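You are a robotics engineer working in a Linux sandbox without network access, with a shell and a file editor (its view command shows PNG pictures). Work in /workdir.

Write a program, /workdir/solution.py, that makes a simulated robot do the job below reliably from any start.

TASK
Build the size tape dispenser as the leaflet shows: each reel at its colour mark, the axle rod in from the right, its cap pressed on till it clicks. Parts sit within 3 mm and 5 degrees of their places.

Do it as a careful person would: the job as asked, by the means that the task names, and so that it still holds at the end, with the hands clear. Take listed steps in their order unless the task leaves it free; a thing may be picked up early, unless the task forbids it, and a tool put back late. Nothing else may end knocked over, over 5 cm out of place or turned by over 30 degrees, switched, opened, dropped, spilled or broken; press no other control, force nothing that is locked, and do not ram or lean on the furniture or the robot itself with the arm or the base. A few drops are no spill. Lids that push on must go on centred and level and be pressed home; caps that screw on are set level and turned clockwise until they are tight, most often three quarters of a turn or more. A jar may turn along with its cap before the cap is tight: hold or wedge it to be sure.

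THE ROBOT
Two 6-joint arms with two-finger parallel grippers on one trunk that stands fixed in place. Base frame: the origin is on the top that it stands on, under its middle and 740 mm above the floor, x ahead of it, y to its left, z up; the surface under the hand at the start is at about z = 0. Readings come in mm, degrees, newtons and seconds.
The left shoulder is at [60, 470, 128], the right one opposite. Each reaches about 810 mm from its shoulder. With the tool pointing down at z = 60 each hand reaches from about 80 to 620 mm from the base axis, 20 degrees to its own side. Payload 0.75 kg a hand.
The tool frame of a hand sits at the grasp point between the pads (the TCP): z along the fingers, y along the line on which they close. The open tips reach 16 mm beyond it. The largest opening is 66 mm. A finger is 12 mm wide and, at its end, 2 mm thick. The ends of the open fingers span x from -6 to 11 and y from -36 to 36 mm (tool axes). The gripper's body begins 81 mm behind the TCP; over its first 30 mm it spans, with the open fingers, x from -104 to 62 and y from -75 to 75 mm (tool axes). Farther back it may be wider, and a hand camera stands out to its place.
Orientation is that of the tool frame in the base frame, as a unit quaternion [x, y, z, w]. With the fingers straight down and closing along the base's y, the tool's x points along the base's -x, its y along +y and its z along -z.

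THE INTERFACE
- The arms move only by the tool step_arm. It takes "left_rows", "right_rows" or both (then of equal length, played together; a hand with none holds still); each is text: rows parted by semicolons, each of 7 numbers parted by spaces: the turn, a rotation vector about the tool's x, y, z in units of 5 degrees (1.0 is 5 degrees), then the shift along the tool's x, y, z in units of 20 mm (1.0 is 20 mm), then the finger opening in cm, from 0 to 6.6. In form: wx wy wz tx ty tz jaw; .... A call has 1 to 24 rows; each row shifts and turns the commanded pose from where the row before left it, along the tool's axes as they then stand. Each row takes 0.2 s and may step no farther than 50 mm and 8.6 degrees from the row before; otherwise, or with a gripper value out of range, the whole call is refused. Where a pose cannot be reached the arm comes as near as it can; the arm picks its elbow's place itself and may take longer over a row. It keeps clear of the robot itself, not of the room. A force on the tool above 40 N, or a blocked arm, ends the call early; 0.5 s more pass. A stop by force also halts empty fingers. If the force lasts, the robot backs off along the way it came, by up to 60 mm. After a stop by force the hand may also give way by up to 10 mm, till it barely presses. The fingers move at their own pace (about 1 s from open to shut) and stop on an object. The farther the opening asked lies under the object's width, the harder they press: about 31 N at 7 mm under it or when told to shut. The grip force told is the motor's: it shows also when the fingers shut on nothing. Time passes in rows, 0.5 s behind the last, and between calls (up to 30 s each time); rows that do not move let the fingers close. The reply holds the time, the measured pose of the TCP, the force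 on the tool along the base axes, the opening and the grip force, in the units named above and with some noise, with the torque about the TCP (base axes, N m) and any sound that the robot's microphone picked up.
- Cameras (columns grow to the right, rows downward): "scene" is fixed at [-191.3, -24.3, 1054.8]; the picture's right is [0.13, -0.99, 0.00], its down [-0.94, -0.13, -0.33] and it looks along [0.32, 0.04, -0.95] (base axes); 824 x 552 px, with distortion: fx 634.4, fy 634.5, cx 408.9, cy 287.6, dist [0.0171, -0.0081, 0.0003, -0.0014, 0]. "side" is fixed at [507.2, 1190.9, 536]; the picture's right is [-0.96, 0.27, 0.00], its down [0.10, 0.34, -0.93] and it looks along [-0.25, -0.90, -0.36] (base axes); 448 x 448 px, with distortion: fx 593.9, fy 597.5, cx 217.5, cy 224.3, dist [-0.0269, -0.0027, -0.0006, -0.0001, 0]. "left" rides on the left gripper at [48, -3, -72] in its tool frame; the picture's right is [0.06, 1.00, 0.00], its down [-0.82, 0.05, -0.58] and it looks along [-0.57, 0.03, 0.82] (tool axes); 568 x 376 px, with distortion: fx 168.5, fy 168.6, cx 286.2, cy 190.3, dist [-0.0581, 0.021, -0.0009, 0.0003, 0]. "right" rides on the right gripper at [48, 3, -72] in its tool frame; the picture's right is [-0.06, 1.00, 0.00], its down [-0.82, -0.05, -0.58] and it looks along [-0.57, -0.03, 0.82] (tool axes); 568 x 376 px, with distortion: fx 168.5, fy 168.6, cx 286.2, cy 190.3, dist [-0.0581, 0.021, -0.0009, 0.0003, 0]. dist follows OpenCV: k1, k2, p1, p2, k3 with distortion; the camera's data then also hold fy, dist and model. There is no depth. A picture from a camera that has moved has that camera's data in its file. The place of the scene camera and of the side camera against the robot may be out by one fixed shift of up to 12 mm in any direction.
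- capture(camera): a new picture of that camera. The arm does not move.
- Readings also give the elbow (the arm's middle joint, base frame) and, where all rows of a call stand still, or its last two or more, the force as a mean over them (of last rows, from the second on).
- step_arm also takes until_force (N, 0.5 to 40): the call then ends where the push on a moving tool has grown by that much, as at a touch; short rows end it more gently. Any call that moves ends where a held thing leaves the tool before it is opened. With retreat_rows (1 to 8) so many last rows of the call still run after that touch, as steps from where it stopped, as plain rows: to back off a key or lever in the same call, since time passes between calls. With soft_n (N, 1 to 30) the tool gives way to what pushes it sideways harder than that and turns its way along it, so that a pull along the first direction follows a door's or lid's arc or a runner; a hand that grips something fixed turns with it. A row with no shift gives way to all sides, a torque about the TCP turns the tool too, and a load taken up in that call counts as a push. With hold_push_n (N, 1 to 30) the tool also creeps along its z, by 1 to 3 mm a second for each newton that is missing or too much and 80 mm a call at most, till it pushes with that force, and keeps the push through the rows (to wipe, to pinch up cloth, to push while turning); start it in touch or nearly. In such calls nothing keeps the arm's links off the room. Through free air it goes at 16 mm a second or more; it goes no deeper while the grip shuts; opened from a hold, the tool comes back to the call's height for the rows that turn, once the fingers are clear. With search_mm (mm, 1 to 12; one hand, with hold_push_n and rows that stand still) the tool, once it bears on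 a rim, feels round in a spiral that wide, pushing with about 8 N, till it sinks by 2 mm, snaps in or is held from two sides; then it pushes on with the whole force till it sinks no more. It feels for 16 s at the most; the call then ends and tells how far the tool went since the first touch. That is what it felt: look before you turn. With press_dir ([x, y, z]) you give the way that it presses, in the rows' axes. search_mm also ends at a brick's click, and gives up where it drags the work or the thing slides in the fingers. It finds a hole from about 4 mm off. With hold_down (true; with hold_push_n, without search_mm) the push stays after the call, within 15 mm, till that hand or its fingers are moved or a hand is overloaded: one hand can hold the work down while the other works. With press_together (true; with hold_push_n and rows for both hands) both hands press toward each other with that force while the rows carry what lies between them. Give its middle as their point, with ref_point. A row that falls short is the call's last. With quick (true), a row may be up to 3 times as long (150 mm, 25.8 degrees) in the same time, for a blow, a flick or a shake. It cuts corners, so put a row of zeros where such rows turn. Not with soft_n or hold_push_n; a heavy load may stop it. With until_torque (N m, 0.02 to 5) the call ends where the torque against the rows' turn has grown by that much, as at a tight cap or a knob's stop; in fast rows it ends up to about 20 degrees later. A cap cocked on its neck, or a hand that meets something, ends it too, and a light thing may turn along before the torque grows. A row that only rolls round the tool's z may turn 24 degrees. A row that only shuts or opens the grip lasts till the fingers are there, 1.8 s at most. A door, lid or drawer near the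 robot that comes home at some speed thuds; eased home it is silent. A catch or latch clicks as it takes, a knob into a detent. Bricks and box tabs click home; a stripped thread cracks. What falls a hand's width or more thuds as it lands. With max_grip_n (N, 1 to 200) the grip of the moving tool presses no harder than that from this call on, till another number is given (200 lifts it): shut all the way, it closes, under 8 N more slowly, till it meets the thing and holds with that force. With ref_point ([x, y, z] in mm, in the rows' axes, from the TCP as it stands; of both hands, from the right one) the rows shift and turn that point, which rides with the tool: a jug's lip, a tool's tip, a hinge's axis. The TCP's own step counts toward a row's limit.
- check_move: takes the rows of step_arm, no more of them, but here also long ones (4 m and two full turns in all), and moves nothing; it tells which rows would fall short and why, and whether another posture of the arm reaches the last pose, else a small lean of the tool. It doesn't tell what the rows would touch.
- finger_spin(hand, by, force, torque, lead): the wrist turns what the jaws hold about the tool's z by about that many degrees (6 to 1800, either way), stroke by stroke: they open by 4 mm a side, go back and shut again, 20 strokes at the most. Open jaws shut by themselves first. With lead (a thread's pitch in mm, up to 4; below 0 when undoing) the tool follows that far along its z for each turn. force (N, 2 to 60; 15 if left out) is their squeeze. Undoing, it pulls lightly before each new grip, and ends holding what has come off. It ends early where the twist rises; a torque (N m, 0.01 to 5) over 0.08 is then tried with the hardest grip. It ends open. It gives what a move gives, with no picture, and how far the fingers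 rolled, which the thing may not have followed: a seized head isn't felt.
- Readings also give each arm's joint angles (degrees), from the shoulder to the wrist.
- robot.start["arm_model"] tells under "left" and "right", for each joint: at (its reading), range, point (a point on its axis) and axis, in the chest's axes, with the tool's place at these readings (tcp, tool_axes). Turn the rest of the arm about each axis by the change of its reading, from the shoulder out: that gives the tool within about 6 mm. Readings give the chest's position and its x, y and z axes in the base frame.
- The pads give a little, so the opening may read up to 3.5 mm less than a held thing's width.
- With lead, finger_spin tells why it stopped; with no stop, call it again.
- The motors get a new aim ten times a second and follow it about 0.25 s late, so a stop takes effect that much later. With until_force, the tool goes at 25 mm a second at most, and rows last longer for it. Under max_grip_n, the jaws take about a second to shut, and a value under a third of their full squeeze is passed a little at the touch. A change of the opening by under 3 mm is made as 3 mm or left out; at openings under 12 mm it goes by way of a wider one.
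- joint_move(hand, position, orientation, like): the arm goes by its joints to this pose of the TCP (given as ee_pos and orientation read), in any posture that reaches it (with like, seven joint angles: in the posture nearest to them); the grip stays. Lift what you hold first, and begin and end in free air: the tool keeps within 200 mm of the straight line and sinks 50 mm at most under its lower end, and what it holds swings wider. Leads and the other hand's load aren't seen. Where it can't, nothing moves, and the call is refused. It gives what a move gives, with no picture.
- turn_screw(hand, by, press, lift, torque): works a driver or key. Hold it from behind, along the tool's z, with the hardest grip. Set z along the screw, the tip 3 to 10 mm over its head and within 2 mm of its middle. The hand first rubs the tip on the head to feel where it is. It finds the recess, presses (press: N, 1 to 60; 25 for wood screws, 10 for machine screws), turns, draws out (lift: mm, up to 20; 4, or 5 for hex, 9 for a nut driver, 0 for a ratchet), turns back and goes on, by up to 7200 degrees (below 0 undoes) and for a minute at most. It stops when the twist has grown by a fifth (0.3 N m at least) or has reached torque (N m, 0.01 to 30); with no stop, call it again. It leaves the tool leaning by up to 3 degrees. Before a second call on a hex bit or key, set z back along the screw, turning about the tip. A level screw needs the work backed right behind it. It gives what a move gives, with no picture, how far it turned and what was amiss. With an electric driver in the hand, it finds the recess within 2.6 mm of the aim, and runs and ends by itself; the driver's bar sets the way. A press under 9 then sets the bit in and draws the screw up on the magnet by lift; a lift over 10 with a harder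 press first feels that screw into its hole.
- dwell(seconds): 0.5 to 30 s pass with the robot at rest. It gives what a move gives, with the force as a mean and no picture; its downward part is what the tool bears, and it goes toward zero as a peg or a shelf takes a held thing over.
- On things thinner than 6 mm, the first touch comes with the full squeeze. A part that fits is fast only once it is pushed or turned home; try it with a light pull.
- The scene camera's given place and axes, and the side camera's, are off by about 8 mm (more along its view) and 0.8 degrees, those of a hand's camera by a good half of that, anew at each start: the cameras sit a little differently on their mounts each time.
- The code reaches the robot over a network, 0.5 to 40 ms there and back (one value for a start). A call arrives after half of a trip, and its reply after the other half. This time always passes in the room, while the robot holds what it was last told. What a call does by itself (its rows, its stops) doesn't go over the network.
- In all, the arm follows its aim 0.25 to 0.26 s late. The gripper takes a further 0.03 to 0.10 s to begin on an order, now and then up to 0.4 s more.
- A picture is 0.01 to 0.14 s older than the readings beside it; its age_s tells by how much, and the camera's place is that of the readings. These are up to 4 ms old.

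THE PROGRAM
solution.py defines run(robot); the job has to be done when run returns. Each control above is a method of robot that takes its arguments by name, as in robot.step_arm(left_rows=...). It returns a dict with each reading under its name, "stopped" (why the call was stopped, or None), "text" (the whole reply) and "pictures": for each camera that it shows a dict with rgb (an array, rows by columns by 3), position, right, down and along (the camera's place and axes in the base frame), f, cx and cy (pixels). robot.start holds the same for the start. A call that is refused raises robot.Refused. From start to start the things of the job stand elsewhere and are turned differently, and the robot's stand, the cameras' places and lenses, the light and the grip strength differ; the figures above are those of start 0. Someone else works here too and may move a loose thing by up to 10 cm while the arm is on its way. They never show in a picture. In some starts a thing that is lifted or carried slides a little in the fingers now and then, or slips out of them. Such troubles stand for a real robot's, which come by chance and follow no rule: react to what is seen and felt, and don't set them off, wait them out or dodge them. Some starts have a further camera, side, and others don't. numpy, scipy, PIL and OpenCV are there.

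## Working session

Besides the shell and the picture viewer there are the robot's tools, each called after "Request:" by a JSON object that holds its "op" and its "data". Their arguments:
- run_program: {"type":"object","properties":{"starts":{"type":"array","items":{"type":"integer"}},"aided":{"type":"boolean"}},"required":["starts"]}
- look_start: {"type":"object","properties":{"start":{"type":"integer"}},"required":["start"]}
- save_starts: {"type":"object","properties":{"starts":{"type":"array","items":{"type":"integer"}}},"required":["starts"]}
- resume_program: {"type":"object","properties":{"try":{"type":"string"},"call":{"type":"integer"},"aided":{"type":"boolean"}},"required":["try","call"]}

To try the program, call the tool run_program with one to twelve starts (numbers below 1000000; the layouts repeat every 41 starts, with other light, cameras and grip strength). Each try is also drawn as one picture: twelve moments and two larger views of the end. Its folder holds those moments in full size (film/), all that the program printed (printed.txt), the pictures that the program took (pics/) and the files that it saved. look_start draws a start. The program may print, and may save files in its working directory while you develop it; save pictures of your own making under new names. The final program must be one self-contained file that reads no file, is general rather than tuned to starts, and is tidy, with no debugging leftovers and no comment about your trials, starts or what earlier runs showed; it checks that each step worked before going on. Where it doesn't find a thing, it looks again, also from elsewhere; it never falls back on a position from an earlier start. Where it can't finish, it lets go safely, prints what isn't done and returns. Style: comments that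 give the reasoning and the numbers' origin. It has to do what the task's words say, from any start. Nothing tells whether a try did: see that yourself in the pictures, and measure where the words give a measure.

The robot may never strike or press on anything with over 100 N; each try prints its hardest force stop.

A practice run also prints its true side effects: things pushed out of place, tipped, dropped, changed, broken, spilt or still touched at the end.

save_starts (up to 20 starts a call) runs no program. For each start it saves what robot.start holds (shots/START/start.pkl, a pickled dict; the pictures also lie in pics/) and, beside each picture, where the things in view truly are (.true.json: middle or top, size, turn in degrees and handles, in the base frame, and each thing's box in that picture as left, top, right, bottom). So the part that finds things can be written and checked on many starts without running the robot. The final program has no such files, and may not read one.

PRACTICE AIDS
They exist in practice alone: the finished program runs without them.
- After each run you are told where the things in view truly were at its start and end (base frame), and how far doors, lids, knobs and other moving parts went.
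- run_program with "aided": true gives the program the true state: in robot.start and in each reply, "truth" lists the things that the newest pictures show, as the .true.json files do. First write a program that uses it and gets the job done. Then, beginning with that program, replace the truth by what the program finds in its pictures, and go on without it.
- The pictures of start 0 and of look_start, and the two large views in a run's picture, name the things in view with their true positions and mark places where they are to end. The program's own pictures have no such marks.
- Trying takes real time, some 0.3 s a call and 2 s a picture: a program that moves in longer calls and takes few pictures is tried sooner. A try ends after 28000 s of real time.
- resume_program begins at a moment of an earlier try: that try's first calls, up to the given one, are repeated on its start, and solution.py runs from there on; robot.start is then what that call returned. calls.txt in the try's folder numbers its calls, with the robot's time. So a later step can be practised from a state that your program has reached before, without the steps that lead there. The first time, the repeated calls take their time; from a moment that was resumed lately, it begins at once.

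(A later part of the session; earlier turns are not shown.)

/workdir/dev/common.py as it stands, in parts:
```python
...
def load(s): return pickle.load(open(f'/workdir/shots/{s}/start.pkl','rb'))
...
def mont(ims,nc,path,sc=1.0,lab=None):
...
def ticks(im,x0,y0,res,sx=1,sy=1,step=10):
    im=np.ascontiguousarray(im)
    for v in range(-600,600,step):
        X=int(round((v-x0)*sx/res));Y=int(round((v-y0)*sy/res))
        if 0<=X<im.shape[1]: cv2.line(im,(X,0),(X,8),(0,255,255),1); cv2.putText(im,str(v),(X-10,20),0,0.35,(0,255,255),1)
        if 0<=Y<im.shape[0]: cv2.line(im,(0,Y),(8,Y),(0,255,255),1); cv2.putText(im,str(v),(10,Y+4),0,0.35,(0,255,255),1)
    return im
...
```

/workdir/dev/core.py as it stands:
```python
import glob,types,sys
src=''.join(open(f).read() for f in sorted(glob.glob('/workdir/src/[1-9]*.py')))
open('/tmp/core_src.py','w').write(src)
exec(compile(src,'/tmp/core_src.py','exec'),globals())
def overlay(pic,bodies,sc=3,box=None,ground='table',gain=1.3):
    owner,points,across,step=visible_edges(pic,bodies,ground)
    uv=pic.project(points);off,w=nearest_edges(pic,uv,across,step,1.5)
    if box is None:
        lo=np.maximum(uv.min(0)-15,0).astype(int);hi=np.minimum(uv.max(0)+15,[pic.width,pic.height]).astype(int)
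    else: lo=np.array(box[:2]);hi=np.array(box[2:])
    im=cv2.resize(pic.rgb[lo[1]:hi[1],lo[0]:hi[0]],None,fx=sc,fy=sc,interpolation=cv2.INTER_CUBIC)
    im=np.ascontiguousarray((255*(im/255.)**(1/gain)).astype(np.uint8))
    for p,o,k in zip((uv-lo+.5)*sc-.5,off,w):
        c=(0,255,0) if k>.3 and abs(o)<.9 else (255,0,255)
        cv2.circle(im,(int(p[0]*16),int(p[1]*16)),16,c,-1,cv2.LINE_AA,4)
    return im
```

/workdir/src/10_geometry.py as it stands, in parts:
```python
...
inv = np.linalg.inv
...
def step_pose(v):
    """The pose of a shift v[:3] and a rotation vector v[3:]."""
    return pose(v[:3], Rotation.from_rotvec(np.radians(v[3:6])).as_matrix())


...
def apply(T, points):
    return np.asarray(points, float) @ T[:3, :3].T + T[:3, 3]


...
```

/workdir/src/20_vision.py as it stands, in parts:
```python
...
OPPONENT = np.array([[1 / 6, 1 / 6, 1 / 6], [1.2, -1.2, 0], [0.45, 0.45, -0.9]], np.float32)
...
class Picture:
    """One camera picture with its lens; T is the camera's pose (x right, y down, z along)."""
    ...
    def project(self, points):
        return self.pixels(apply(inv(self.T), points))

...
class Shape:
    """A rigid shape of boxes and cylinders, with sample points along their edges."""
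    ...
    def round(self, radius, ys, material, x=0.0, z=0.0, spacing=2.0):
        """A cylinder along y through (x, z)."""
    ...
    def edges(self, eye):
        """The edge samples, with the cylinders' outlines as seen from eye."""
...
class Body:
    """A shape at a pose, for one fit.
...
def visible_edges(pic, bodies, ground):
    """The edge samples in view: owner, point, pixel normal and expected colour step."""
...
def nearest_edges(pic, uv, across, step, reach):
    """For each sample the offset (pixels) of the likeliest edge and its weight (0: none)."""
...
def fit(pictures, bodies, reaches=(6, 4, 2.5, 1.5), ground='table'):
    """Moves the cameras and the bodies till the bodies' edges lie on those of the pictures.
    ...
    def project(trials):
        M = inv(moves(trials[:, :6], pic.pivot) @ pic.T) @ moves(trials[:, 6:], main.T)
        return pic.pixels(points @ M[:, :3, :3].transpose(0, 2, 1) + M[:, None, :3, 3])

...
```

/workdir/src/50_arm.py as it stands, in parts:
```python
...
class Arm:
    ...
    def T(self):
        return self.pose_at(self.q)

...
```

Request:
{"op": "run_program", "data": {"starts": [3,8], "aided": true}}

```text
start 3: the program ran to its end; ended at 308 s after 221 calls; force stops 0; side effects: none; picture: runs/013_start3/film.png
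truly, at the start (base frame, mm): tape dispenser base middle [337.0, 0.0, 14.0], turned -90.0 degrees; plywood divider middle [327.0, 364.0, 43.0], turned -90.0 degrees; plywood divider middle [327.0, 322.0, 43.0], turned -90.0 degrees; plywood divider middle [327.0, 280.0, 43.0], turned -90.0 degrees; plywood divider middle [327.0, 238.0, 43.0], turned -90.0 degrees; plywood divider middle [327.0, 196.0, 43.0], turned -90.0 degrees; size tape reel middle [359.0, -280.0, 20.0], turned -90.0 degrees; size tape reel middle [292.0, -162.0, 20.0], turned 57.0 degrees; size tape reel middle [399.0, -186.0, 20.0], turned -173.0 degrees; size tape reel middle [275.0, -280.0, 20.0], turned 30.0 degrees; axle rod middle [347.0, -415.0, 26.0], turned -90.0 degrees; guide roller middle [347.0, -339.0, 26.0], turned -90.0 degrees; guide roller middle [347.0, -377.0, 26.0], turned -90.0 degrees; end cap middle [546.0, -251.0, 10.0], turned -94.0 degrees; tape dispenser leaflet middle [581.0, 9.0, 133.0], turned -88.0 degrees; reel board middle [347.0, -300.0, 13.0], turned -90.0 degrees
truly, at the end (base frame, mm): tape dispenser base middle [337.0, 0.0, 14.0], turned -90.0 degrees; plywood divider middle [341.0, 84.0, 48.0], turned -90.0 degrees; plywood divider middle [341.0, 42.0, 48.0], turned -90.0 degrees; plywood divider middle [342.0, 0.0, 48.0], turned -90.0 degrees; plywood divider middle [341.0, -42.0, 48.0], turned -90.0 degrees; plywood divider middle [341.0, -84.0, 48.0], turned -90.0 degrees; size tape reel middle [359.0, -280.0, 20.0], turned -90.0 degrees; size tape reel middle [292.0, -162.0, 20.0], turned 57.0 degrees; size tape reel middle [399.0, -186.0, 20.0], turned -173.0 degrees; size tape reel middle [275.0, -280.0, 20.0], turned 30.0 degrees; axle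 rod middle [347.0, -415.0, 26.0], turned -90.0 degrees; guide roller middle [347.0, -339.0, 26.0], turned -90.0 degrees; guide roller middle [347.0, -377.0, 26.0], turned -90.0 degrees; end cap middle [546.0, -251.0, 10.0], turned -94.0 degrees; hemmed pair of shorts middle [332.0, -576.0, 32.0], its own corners (two of the hem, then the upper outer ends) [[317.0, -557.0, 1.0], [319.0, -639.0, 1.0], [383.0, -635.0, 3.0], [384.0, -515.0, 2.0]], the middle of its top edge [394.0, -573.0, 2.0], 16% lying open; teal t-shirt middle [380.0, 585.0, 32.0], its own corners (two of the hem, then the upper outer ends) [[301.0, 580.0, 1.0], [373.0, 588.0, 1.0], [429.0, 486.0, 1.0], [325.0, 661.0, 1.0]], the middle of its top edge [464.0, 562.0, 5.0], 20% lying open
82 18.02  0.34  0.15 -0.05]
[150 218s] miss 0.66 [-0.29  1.08 13.05  0.16  0.13  0.14] [ 0.31 -0.15 10.05 -0.22 -0.03  0.14]
[153 219s]   #29 base+divider BASE 521/0.71 DIVIDER 160/0.57 DIVIDER 132/0.52 DIVIDER 84/0.36
[153 219s] off 1.48 [-0.02  0.95 19.68  0.52  0.24  0.03]
[156 224s] miss 0.76 [ 0.21  0.64 13.58 -0.27 -0.1   0.09] [-0.22  0.63  9.3  -0.43 -0.12 -0.02]
[157 225s] down [ 0.18 -0.32  5.32 -0.62 -0.24 -0.05] [ 0.9 -1.8  3.5]
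[162 229s]   #30 base+divider BASE 531/0.72 DIVIDER 176/0.64 DIVIDER 139/0.65 DIVIDER 114/0.73
[162 229s] seated [ 0.17  0.    1.66  0.06  0.48 -0.11] [1.38 0.43 2.26 0.84 1.61 0.24]
[162 229s] checkpoint div
[166 236s]   #31 holder+divider HOLDER 124/0.80 DIVIDER 90/0.72 DIVIDER 177/0.68
[170 240s] took divider 5.10
[177 248s]   #32 base+divider BASE 375/0.61 DIVIDER 115/0.65 DIVIDER 167/0.73 DIVIDER 154/0.59 DIVIDER 93/0.32
[177 248s] off 5.61 [ 2.28 -0.98 33.44  0.18 -0.06  0.16]
[180 253s]   #33 base+divider BASE 349/0.63 DIVIDER 77/0.75 DIVIDER 149/0.69 DIVIDER 136/0.54 DIVIDER 91/0.32
[180 253s] off 1.23 [ 1.01  0.22 19.97  0.06  0.07  0.44]
[184 258s] miss 0.55 [-0.57  0.17 10.08 -0.13 -0.03 -0.08] [-0.51  0.09  7.36  0.01  0.06 -0.06]
[185 259s] down [-0.11 -0.2   1.88 -0.28 -0.09  0.2 ] [-1.2  4.3  6.2]
[190 263s]   #34 base+divider BASE 419/0.59 DIVIDER 138/0.57 DIVIDER 152/0.69 DIVIDER 122/0.55 DIVIDER 118/0.68
[190 263s] seated [-0.28  0.02  1.2  -0.1   0.19  0.12] [1.38 0.44 2.11 0.84 1.61 0.25]
[190 263s] checkpoint div
[195 271s]   #35 holder+divider HOLDER 160/0.86 DIVIDER 94/0.61
[199 276s] took divider 5.10
[206 284s]   #36 base+divider BASE 230/0.51 DIVIDER 60/0.73 DIVIDER 116/0.76 DIVIDER 166/0.62 DIVIDER 155/0.61 DIVIDER 92/0.30
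[206 284s] off 6.23 [ 3.61 -0.75 32.73 -0.43 -0.27  0.15]
[209 289s]   #37 base+divider BASE 217/0.59 DIVIDER 42/0.62 DIVIDER 96/0.88 DIVIDER 145/0.66 DIVIDER 132/0.54 DIVIDER 90/0.29
[209 289s] off 0.48 [-0.13 -0.24 20.51 -0.03  0.09 -0.13]
[213 295s] miss 0.68 [-0.06  0.27 11.23 -0.23 -0.18  0.41] [ 0.28  0.78  7.55  0.01 -0.19  0.25]
[214 296s] down [ 0.47  0.26 -1.19 -0.11  0.13  0.29] [ 1.4 -1.5  4.3]
[219 300s]   #38 base+divider BASE 243/0.60 DIVIDER 58/0.72 DIVIDER 122/0.75 DIVIDER 154/0.67 DIVIDER 120/0.47 DIVIDER 114/0.68
[219 300s] seated [-0.34  0.02  1.09 -0.05  0.14 -0.01] [1.37 0.44 2.08 0.82 1.61 0.26]
[219 300s] checkpoint div
[221 307s] checkpoint dividers
[221 307s] [array([0.97, 0.68, 0.81, 1.  , 1.  , 1.  ]), array([1.12, 0.74, 0.99, 1.  , 1.  , 1.  ])]

start 8: the program ran to its end; ended at 236 s after 166 calls; force stops 0; side effects: tr wall1 is still touched; picture: runs/013_start8/film.png
truly, at the start (base frame, mm): tape dispenser base middle [287.0, 50.0, 14.0], turned -90.0 degrees; plywood divider middle [277.0, 414.0, 43.0], turned -90.0 degrees; plywood divider middle [277.0, 372.0, 43.0], turned -90.0 degrees; plywood divider middle [277.0, 330.0, 43.0], turned -90.0 degrees; plywood divider middle [277.0, 288.0, 43.0], turned -90.0 degrees; plywood divider middle [277.0, 246.0, 43.0], turned -90.0 degrees; size tape reel middle [309.0, -230.0, 20.0], turned -90.0 degrees; size tape reel middle [217.0, -123.0, 20.0], turned 15.0 degrees; size tape reel middle [339.0, -113.0, 20.0], turned -89.0 degrees; size tape reel middle [225.0, -230.0, 20.0], turned 30.0 degrees; axle rod middle [297.0, -365.0, 26.0], turned -90.0 degrees; guide roller middle [297.0, -289.0, 26.0], turned -90.0 degrees; guide roller middle [297.0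, -327.0, 26.0], turned -90.0 degrees; end cap middle [463.0, -168.0, 10.0], turned 150.0 degrees; tape dispenser leaflet middle [542.0, 80.0, 133.0], turned -86.0 degrees; reel board middle [297.0, -250.0, 13.0], turned -90.0 degrees
truly, at the end (base frame, mm): tape dispenser base middle [287.0, 50.0, 14.0], turned -90.0 degrees; plywood divider middle [276.0, 418.0, 43.0], turned -90.0 degrees; plywood divider middle [291.0, 92.0, 66.0], turned -90.0 degrees; plywood divider middle [292.0, 50.0, 48.0], turned -90.0 degrees; plywood divider middle [292.0, 8.0, 48.0], turned -90.0 degrees; plywood divider middle [291.0, -34.0, 48.0], turned -90.0 degrees; size tape reel middle [309.0, -230.0, 20.0], turned -90.0 degrees; size tape reel middle [217.0, -123.0, 20.0], turned 15.0 degrees; size tape reel middle [339.0, -113.0, 20.0], turned -89.0 degrees; size tape reel middle [225.0, -230.0, 20.0], turned 30.0 degrees; axle rod middle [297.0, -365.0, 26.0], turned -90.0 degrees; guide roller middle [297.0, -289.0, 26.0], turned -90.0 degrees; guide roller middle [297.0, -327.0, 26.0], turned -90.0 degrees; end cap middle [463.0, -168.0, 10.0], turned 150.0 degrees; hemmed pair of shorts middle [281.0, -526.0, 32.0], its own corners (two of the hem, then the upper outer ends) [[267.0, -507.0, 1.0], [269.0, -589.0, 1.0], [333.0, -585.0, 3.0], [334.0, -465.0, 2.0]], the middle of its top edge [344.0, -523.0, 2.0], 16% lying open; tape dispenser leaflet middle [542.0, 80.0, 133.0], turned -86.0 degrees
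 0.82 [-0.22 -0.04 11.08  0.08  0.06 -0.34] [-0.03 -0.57  8.72 -0.01 -0.05 -0.22]
[85 144s] down [ 0.05 -1.31  1.86 -0.04 -0.33 -0.36] [ 1.9 -8.1  9.6]
[90 148s]   #20 base+divider BASE 559/0.77 DIVIDER 86/0.78
[90 148s] seated [ 0.26  0.03  1.82  0.25  0.6  -0.14] [1.2  0.4  2.01 0.76 1.55 0.24]
[90 148s] checkpoint div
[94 153s]   #21 holder+divider HOLDER 57/0.70 DIVIDER 98/0.86 DIVIDER 163/0.85 DIVIDER 143/0.83 DIVIDER 116/0.73
[98 159s] took divider 5.20
[105 167s]   #22 base+divider BASE 517/0.67 DIVIDER 116/0.67 DIVIDER 56/0.55
[105 167s] off 3.47 [ 0.45  0.25 28.94  0.69 -0.27  0.22]
[108 170s]   #23 base+divider BASE 492/0.72 DIVIDER 108/0.57 DIVIDER 55/0.62
[108 170s] off 1.22 [ 0.41 -0.92 20.58 -0.25  0.24  0.12]
[112 174s] miss 0.82 [-1.16  0.08 11.01  0.15  0.16 -0.04] [-0.09 -0.54  8.24  0.14  0.11  0.03]
[113 176s] down [-0.12 -1.1   2.13 -0.08 -0.06 -0.02] [ 0.1 -4.5  8.7]
[118 180s]   #24 base+divider BASE 531/0.65 DIVIDER 116/0.57 DIVIDER 88/0.81
[118 180s] seated [ 0.11  0.04  2.29 -0.04  0.57 -0.06] [1.2  0.41 2.07 0.8  1.56 0.24]
[118 180s] checkpoint div
[122 185s]   #25 holder+divider HOLDER 71/0.72 DIVIDER 87/0.82 DIVIDER 163/0.81 DIVIDER 162/0.64
[126 190s] took divider 5.20
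[133 198s]   #26 base+divider BASE 445/0.60 DIVIDER 127/0.59 DIVIDER 109/0.61 DIVIDER 56/0.59
[133 198s] off 5.09 [ 1.12  0.49 32.13  0.7  -0.6   0.31]
[136 201s]   #27 base+divider BASE 390/0.61 DIVIDER 97/0.52 DIVIDER 110/0.45 DIVIDER 57/0.61
[136 201s] off 1.30 [ 0.9  -0.62 18.79  0.04  0.35  0.13]
[140 206s] miss 0.86 [-0.07 -0.77 12.49 -0.22 -0.17  0.01] [ 0.41 -0.28  8.82  0.09 -0.03 -0.04]
[141 207s] down [ 0.6  -0.35  0.78  0.02 -0.07 -0.25] [-1.7 -2.4  6.4]
[146 211s]   #28 base+divider BASE 403/0.64 DIVIDER 126/0.55 DIVIDER 111/0.54 DIVIDER 63/0.81
[146 211s] seated [ 0.57  0.02  0.65  0.19  0.6  -0.22] [1.29 0.42 2.47 0.87 1.59 0.26]
[146 211s] checkpoint div
[150 217s]   #29 holder+divider HOLDER 81/0.77 DIVIDER 85/0.60 DIVIDER 163/0.82
[156 224s] took divider 5.20
[163 232s]   #30 base+divider BASE 284/0.52 DIVIDER 82/0.65 DIVIDER 131/0.66 DIVIDER 115/0.67 DIVIDER 58/0.59
[163 232s] off 5.29 [ 1.89 -1.23 32.87  0.2   0.06  0.28]
[166 236s]   #31 base+divider BASE 271/0.41 DIVIDER 29/0.86 DIVIDER 95/0.64 DIVIDER 112/0.46 DIVIDER 59/0.54
[166 236s] spot base [(0.29, array([304.6 ,  48.81]), 3)]
[166 236s]   #32 base+divider BASE 343/0.30 DIVIDER 43/0.53 DIVIDER 103/0.36 DIVIDER 105/0.30 DIVIDER 59/0.56
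[166 236s] TROUBLE the base is not where it was
```

```bash
cd /workdir/dev; cat > tv.py <<'E'
"""tv.py run n [n...] : overlay of traces"""
from core import *
import core
from common import mont,save,glob,pickle
def loadtr(run,n):
    d=pickle.load(open(glob.glob('/workdir/runs/%s*/tr/%03d.pkl'%(run,n))[0],'rb'))
    pics=[]
    for p in d['pics']:
        q=Picture.__new__(Picture);q.__dict__.update(p)
        q.rgb=cv2.imdecode(p['png'],1);q.blind=np.unpackbits(p['blind'])[:q.height*q.width].reshape(q.height,q.width)>0
        q.features=cv2.GaussianBlur(q.rgb.astype(np.float32)@OPPONENT.T,(0,0),0.6);q._tints=None;pics.append(q)
    bodies=[]
    for b in d['bodies']:
        if isinstance(b['shape'],str): s=eval(b['shape'],core.__dict__)
        else: s=Shape();s.__dict__.update(b['shape'])
        B=Body(s,b['T'],b['sigma'],None,b['used']);B.name=b['shape'] if isinstance(b['shape'],str) else '?';B.seen,B.match=b['seen'],b['match'];bodies.append(B)
    for b,B in zip(d['bodies'],bodies):
        if b['on']: B.on=(pics if b['on'][0]=='p' else bodies)[b['on'][1]]
    return pics,bodies,d
if __name__=='__main__':
    args=sys.argv[1:];raw='-r' in args;full='-f' in args;args=[a for a in args if a[0]!='-']
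    ims=[];lab=[]
    for a in args:
        if not a.isdigit() or a is args[0]: run=a;continue
        pics,bodies,d=loadtr(run,int(a))
        for p in pics:
            im=overlay(p,bodies,3,(0,0,p.width,p.height) if full else None)
            if raw: im=(255*(p.rgb/255.)**(1/1.3)).astype(np.uint8)
            f=min(900/im.shape[1],640/im.shape[0]);ims.append(cv2.resize(im,None,fx=f,fy=f,interpolation=cv2.INTER_AREA if f<1 else cv2.INTER_CUBIC));lab.append(a+' '+d['tag'])
    mont(ims,2 if len(ims)>1 else 1,'a.png',lab=lab)
E
python tv.py 013_start8 21 23 29 31; head -40 ../runs/013_start8/printed.txt | cut -c1-200 | grep -v calib\ 
```

```text
[5 8s] spot base [(0.56, array([296.,  44.]), -1)]
[30 58s] calibrated left 8 1.25 [-0.   -0.31  0.16 -5.45 -0.59 -1.61  0.    0.   -1.09] [ 41.35  -5.67 -72.96] [275.07  38.6 ] -2.19
[55 108s] calibrated right 16 1.53 [ 0.61  0.6  -0.44 -3.31  0.8  -0.18 -0.54 -0.47  0.02] [ 47.37   5.42 -65.73] [289.89  46.49] -0.27
[56 108s] spot base [(0.6, array([293.,  44.]), 2)]
[56 108s] spot holder [(0.49, array([279., 329.]), 0)]
[56 108s] spot board [(0.39, array([ 300., -260.]), 0)]
[56 108s] spot red reel [(0.69, array([ 312.5, -235. ]), 0)]
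[56 108s] spot yellow reel [(0.69, array([ 220. , -127.5]), 0)]
[56 108s] spot green reel [(0.63, array([ 342.5, -115. ]), 0)]
[56 108s] spot blue reel [(0.72, array([ 227.5, -235. ]), 0)]
[56 108s] spot cap [(0.46, array([ 465. , -172.5]), 0)]
[56 108s] checkpoint survey
[60 118s]   #17 holder+divider HOLDER 53/0.70 DIVIDER 85/0.71 DIVIDER 163/0.83 DIVIDER 144/0.84 DIVIDER 116/0.87 DIVIDER 58/0.78
[70 128s] took divider 5.20
[77 136s]   #18 base+divider BASE 546/0.87 DIVIDER 58/0.50
[77 136s] off 3.29 [-0.7   0.97 27.67  0.77 -0.13  0.29]
[80 139s]   #19 base+divider BASE 535/0.80 DIVIDER 58/0.47
[80 139s] off 0.59 [-0.63 -0.23 20.83 -0.   -0.22  0.1 ]
[84 143s] miss 0.82 [-0.22 -0.04 11.08  0.08  0.06 -0.34] [-0.03 -0.57  8.72 -0.01 -0.05 -0.22]
[85 144s] down [ 0.05 -1.31  1.86 -0.04 -0.33 -0.36] [ 1.9 -8.1  9.6]
[90 148s]   #20 base+divider BASE 559/0.77 DIVIDER 86/0.78
[90 148s] seated [ 0.26  0.03  1.82  0.25  0.6  -0.14] [1.2  0.4  2.01 0.76 1.55 0.24]
[90 148s] checkpoint div
[94 153s]   #21 holder+divider HOLDER 57/0.70 DIVIDER 98/0.86 DIVIDER 163/0.85 DIVIDER 143/0.83 DIVIDER 116/0.73
```

View /workdir/v/a.png

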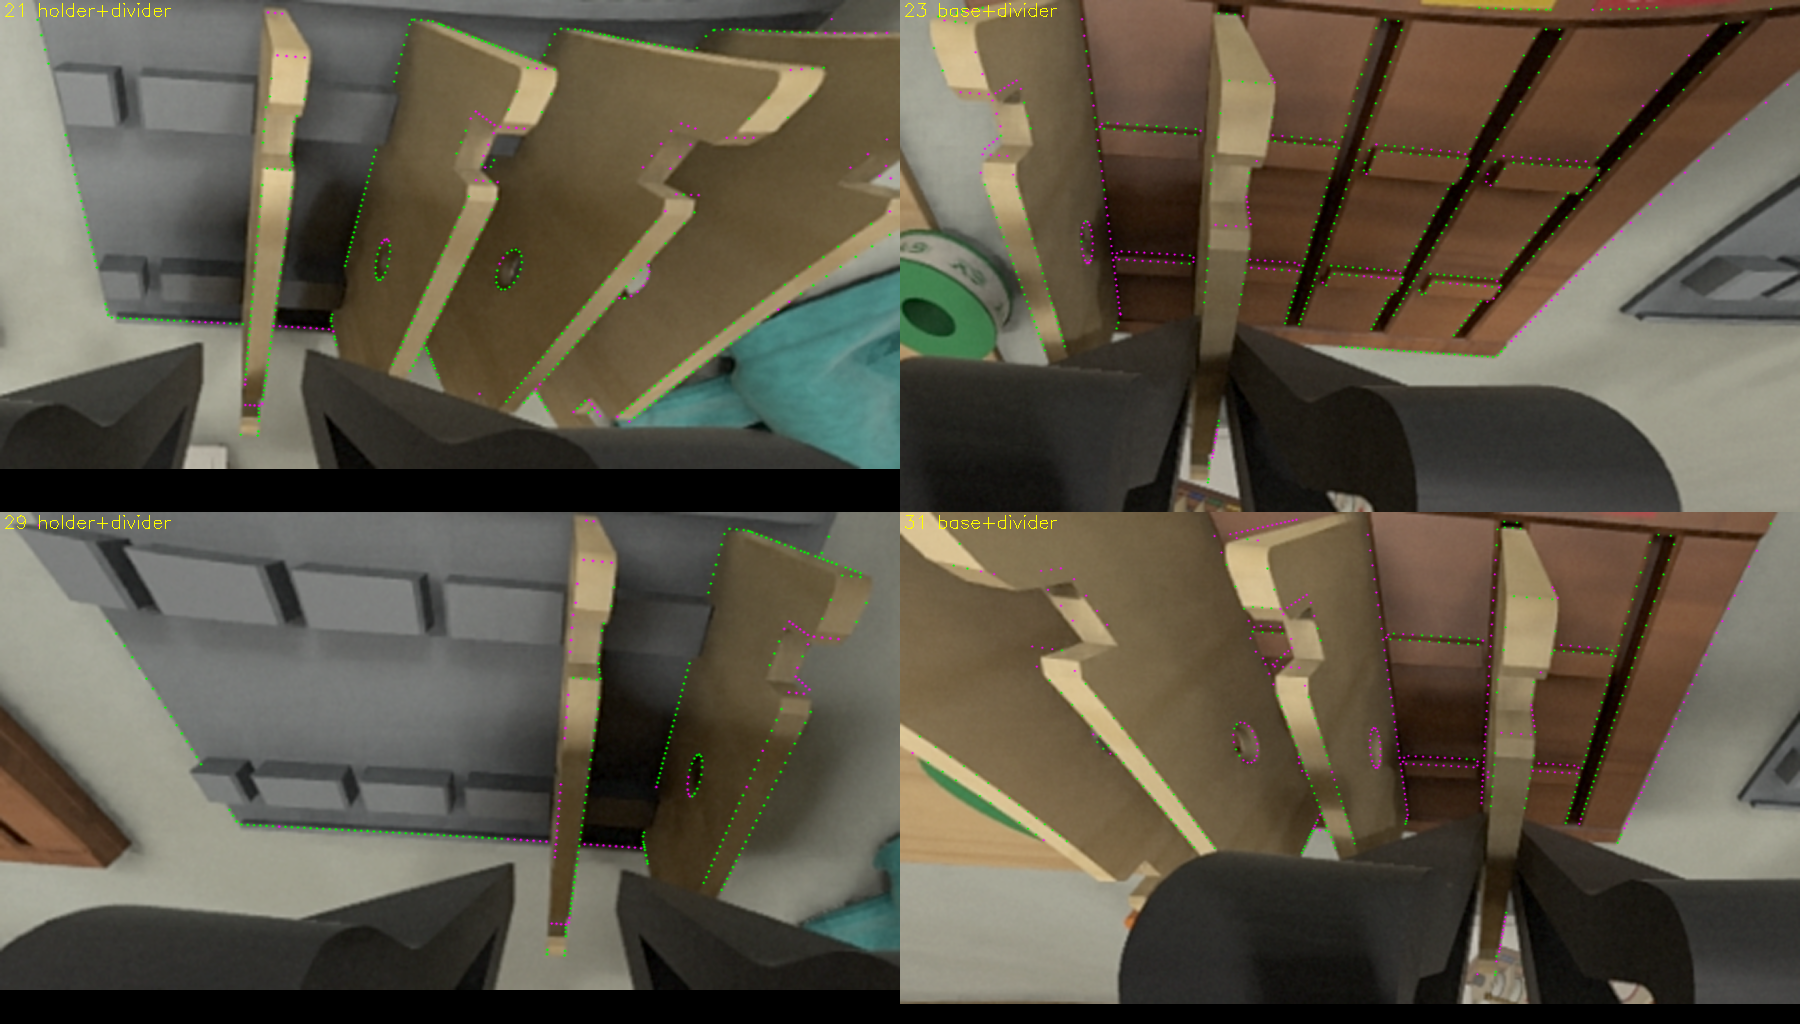

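```bash
cd /workdir/dev; cat > t.py <<'E'
from tv import *
from common import ticks
def prect(p,T,o,u,v,w,h,res):
    U,V=np.meshgrid(np.arange(0,w,res),np.arange(0,h,res))
    P=np.asarray(o,float)+U[...,None]*np.asarray(u,float)+V[...,None]*np.asarray(v,float)
    uv=p.project(apply(T,P)).astype(np.float32)
    return (255*(cv2.remap(p.rgb,uv[...,0],uv[...,1],cv2.INTER_CUBIC)/255.)**(1/1.3)).astype(np.uint8)
if __name__=='__main__':
  ims=[];lab=[]
  for run,n,k in (('013_start8',21,2),('013_start8',17,2),('013_start3',38,2),('013_start3',38,1),('013_start3',34,1),('013_start3',17,2)):
    pics,bodies,d=loadtr(run,n);p=pics[0]
    D=[b for b in bodies if b.name=='DIVIDER' and b.used][k]
    side=np.sign(apply(inv(D.T),p.T[:3,3])[1])
    ims.append(ticks(prect(p,D.T,(-60,3*side,45),(1,0,0),(0,0,-1),120,90,.14),-60,45,.14,1,-1,5));lab.append(n)
  mont(ims,2,'a.png',lab=lab)
E
python t.py
```

```text
(no output)
```

View /workdir/v/a.png

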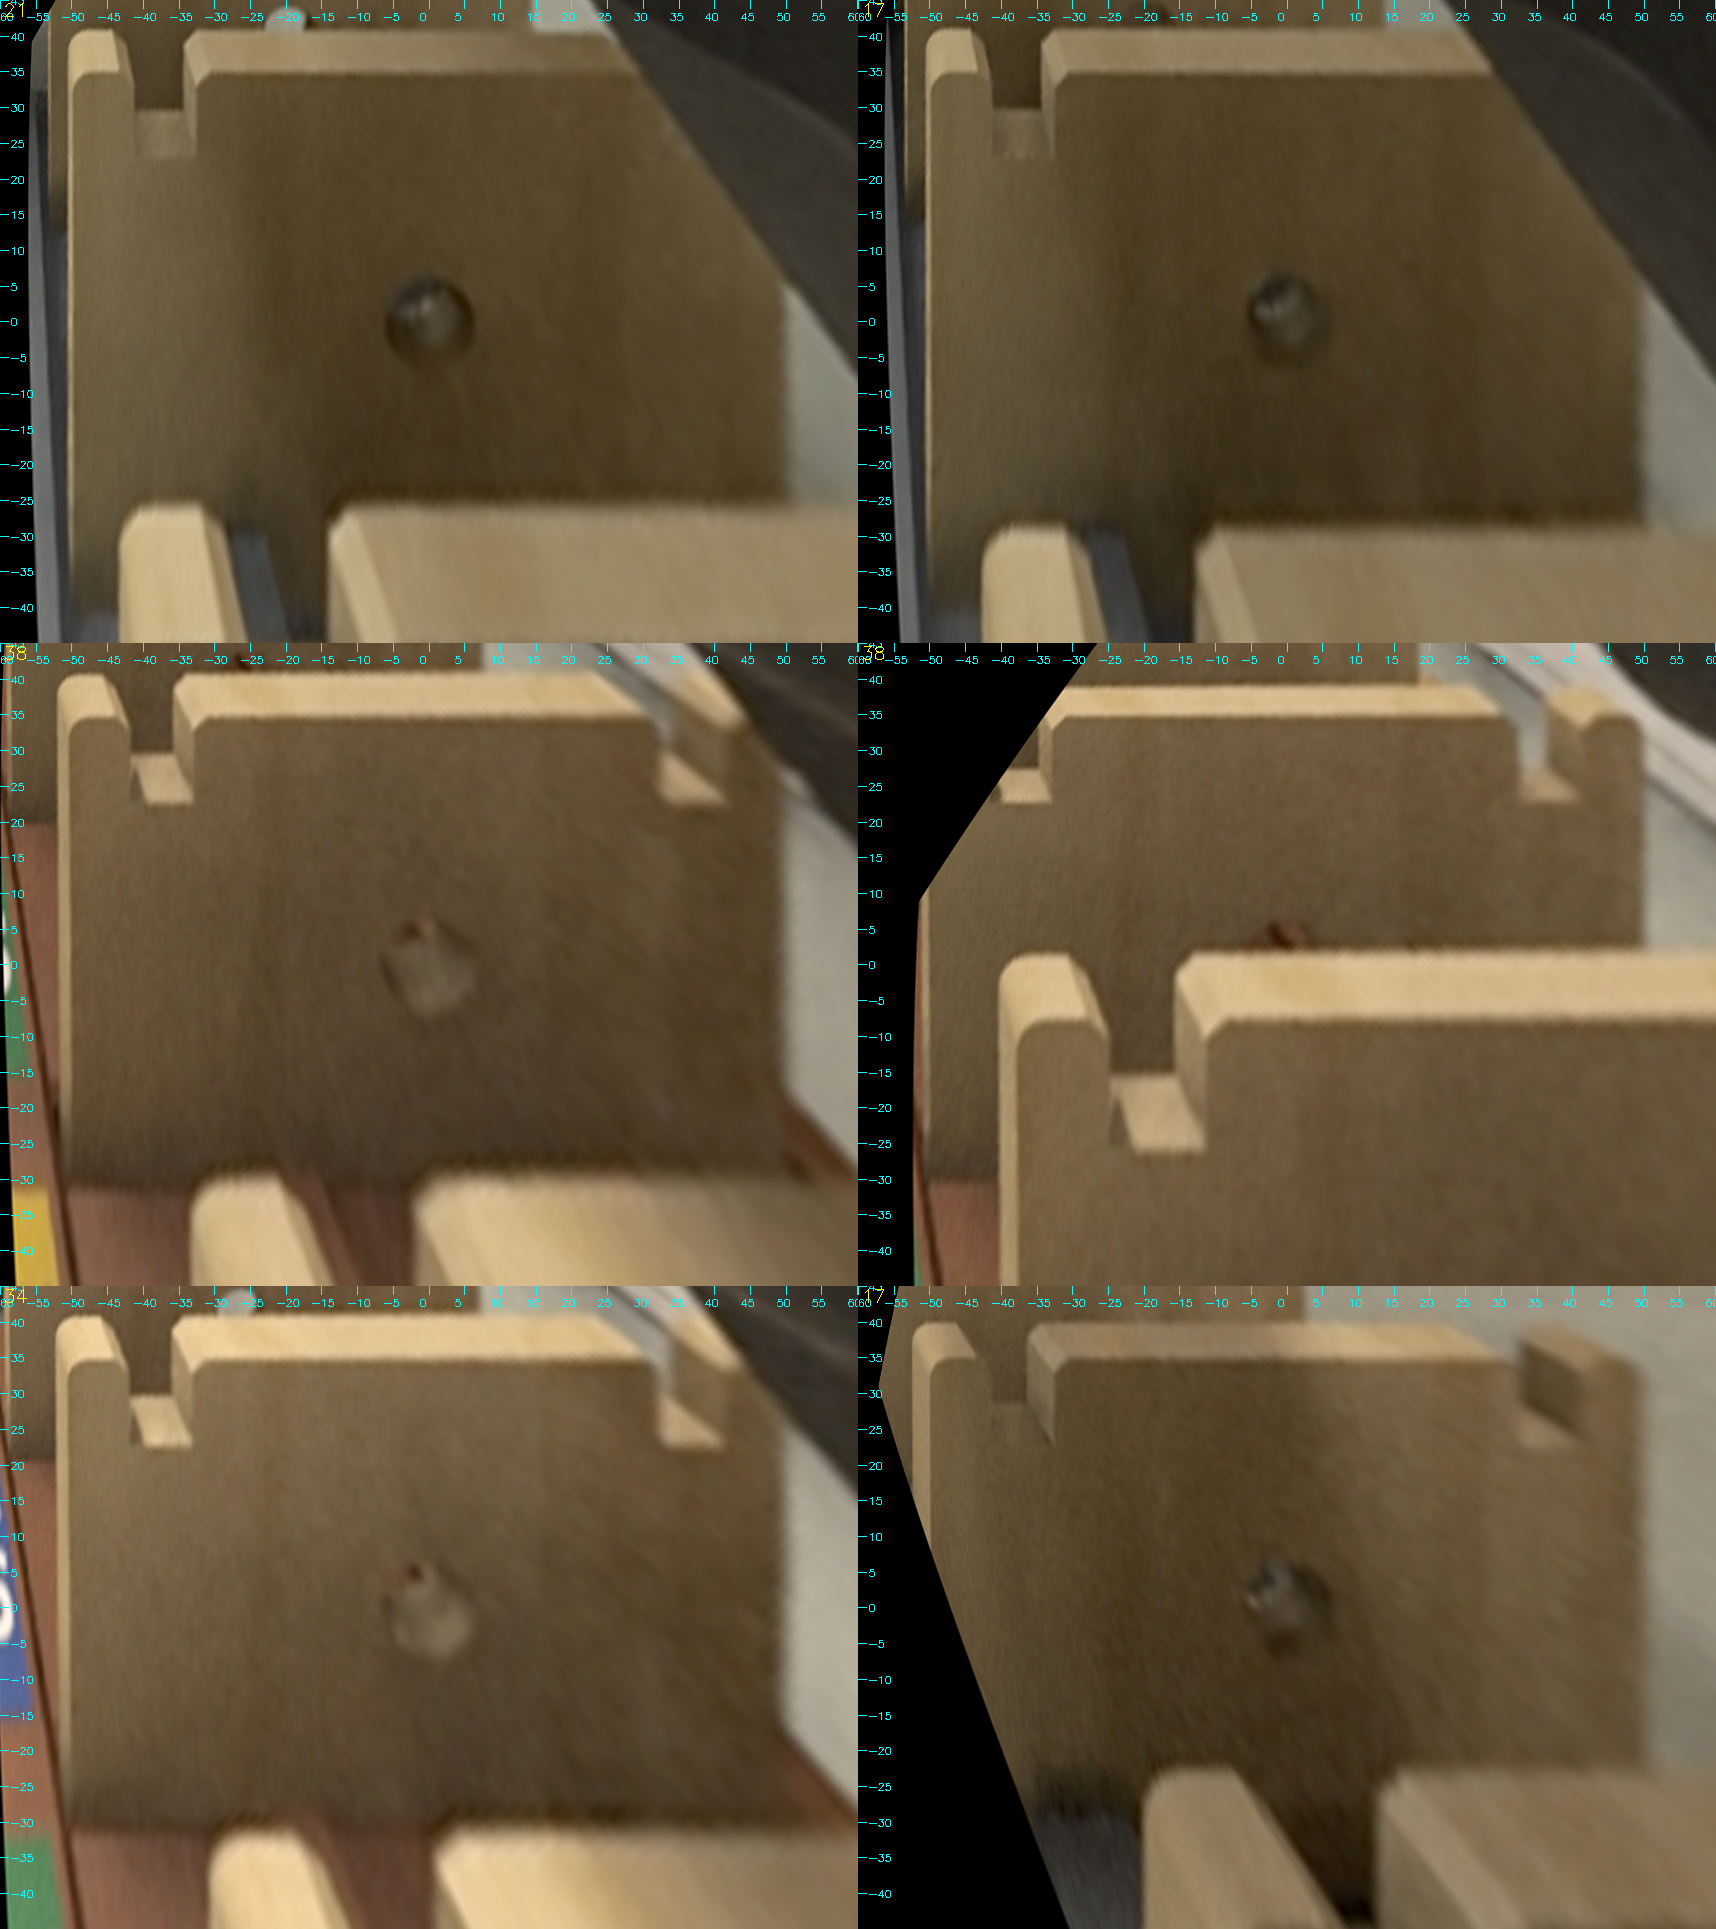

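```bash
cd /workdir/dev; cat > tune.py <<'E'
from tv import *
import inspect
from scipy.spatial import cKDTree
def tune(make,name,sets,free,fixed={},its=4,sig=(2,2,2,1,1,1),start={}):
    P={k:v.default for k,v in inspect.signature(make).parameters.items() if v.default is not inspect._empty};P.update(start)
    for it in range(its):
        S=make(**fixed,**P);Sd=[make(**fixed,**{**P,k:P[k]+1e-3}) for k in free]
        H=np.eye(len(free))*.3;g=np.zeros(len(free));M=[]
        for pics,bodies in sets:
            mine=[b for b in bodies if b.name==name and b.used]
            for b in bodies:
                if b.name==name: b.shape=S
                b.on=None;b.sigma=np.array(sig,float)*b.used
            for p in pics: p.sigma=np.zeros(6)
            fit(pics,bodies,(2.5,1.5))
            p=pics[0];owner,points,across,step=visible_edges(p,bodies,'table')
            for b in mine:
                m=owner==bodies.index(b)
                if m.sum()<30: continue
                M.append(b.match)
                eye=apply(inv(b.T),p.T[:3,3]);E=S.edges(eye)[0];idx=cKDTree(E).query(apply(inv(b.T),points[m]))[1]
                uv=p.project(points[m]);off,w=nearest_edges(p,uv,across[m],step[m],2.5);w=w/(1+(off/1.0)**2)**2
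                def J_(Q): return ((p.project(Q)-uv)*across[m]).sum(1)*1e3
                Jp=[]
                for s in Sd:
                    e=s.edges(eye)[0]
                    Jp.append(J_(apply(b.T,e[idx])) if len(e)==len(E) else 0*off)
                Jp=np.array(Jp).T
                Jb=np.array([J_(apply(b.T@step_pose(1e-3*e),E[idx])) for e in np.eye(6)]).T
                A=np.linalg.inv((Jb.T*w)@Jb+np.eye(6)*.3);C=(Jp.T*w)@Jb
                H+=(Jp.T*w)@Jp-C@A@C.T;g+=(Jp.T*w)@off-C@A@((Jb.T*w)@off)
        x=np.linalg.solve(H,g)
        for k,d in zip(free,x): P[k]=round(P[k]+1.3*d,2)
        print(len(M),round(np.mean(M),3),{k:float(P[k]) for k in free})
    print(np.sqrt(np.diag(np.linalg.inv(H))))
    return P
E
cat > t2.py <<'E'
from tv import *
from t import prect
from common import ticks
ims=[]
for run,n in (('013_start8',4),('013_start8',13),('013_start3',13),('013_start8',16)):
    pics,bodies,d=loadtr(run,n);p=pics[0]
    ims.append(ticks(prect(p,bodies[0].T,(-70,120,21),(1,0,0),(0,-1,0),140,130,.16),-70,120,.16,1,-1,10))
mont(ims,2,'a.png')
E
python t2.py
```

```text
(no output)
```

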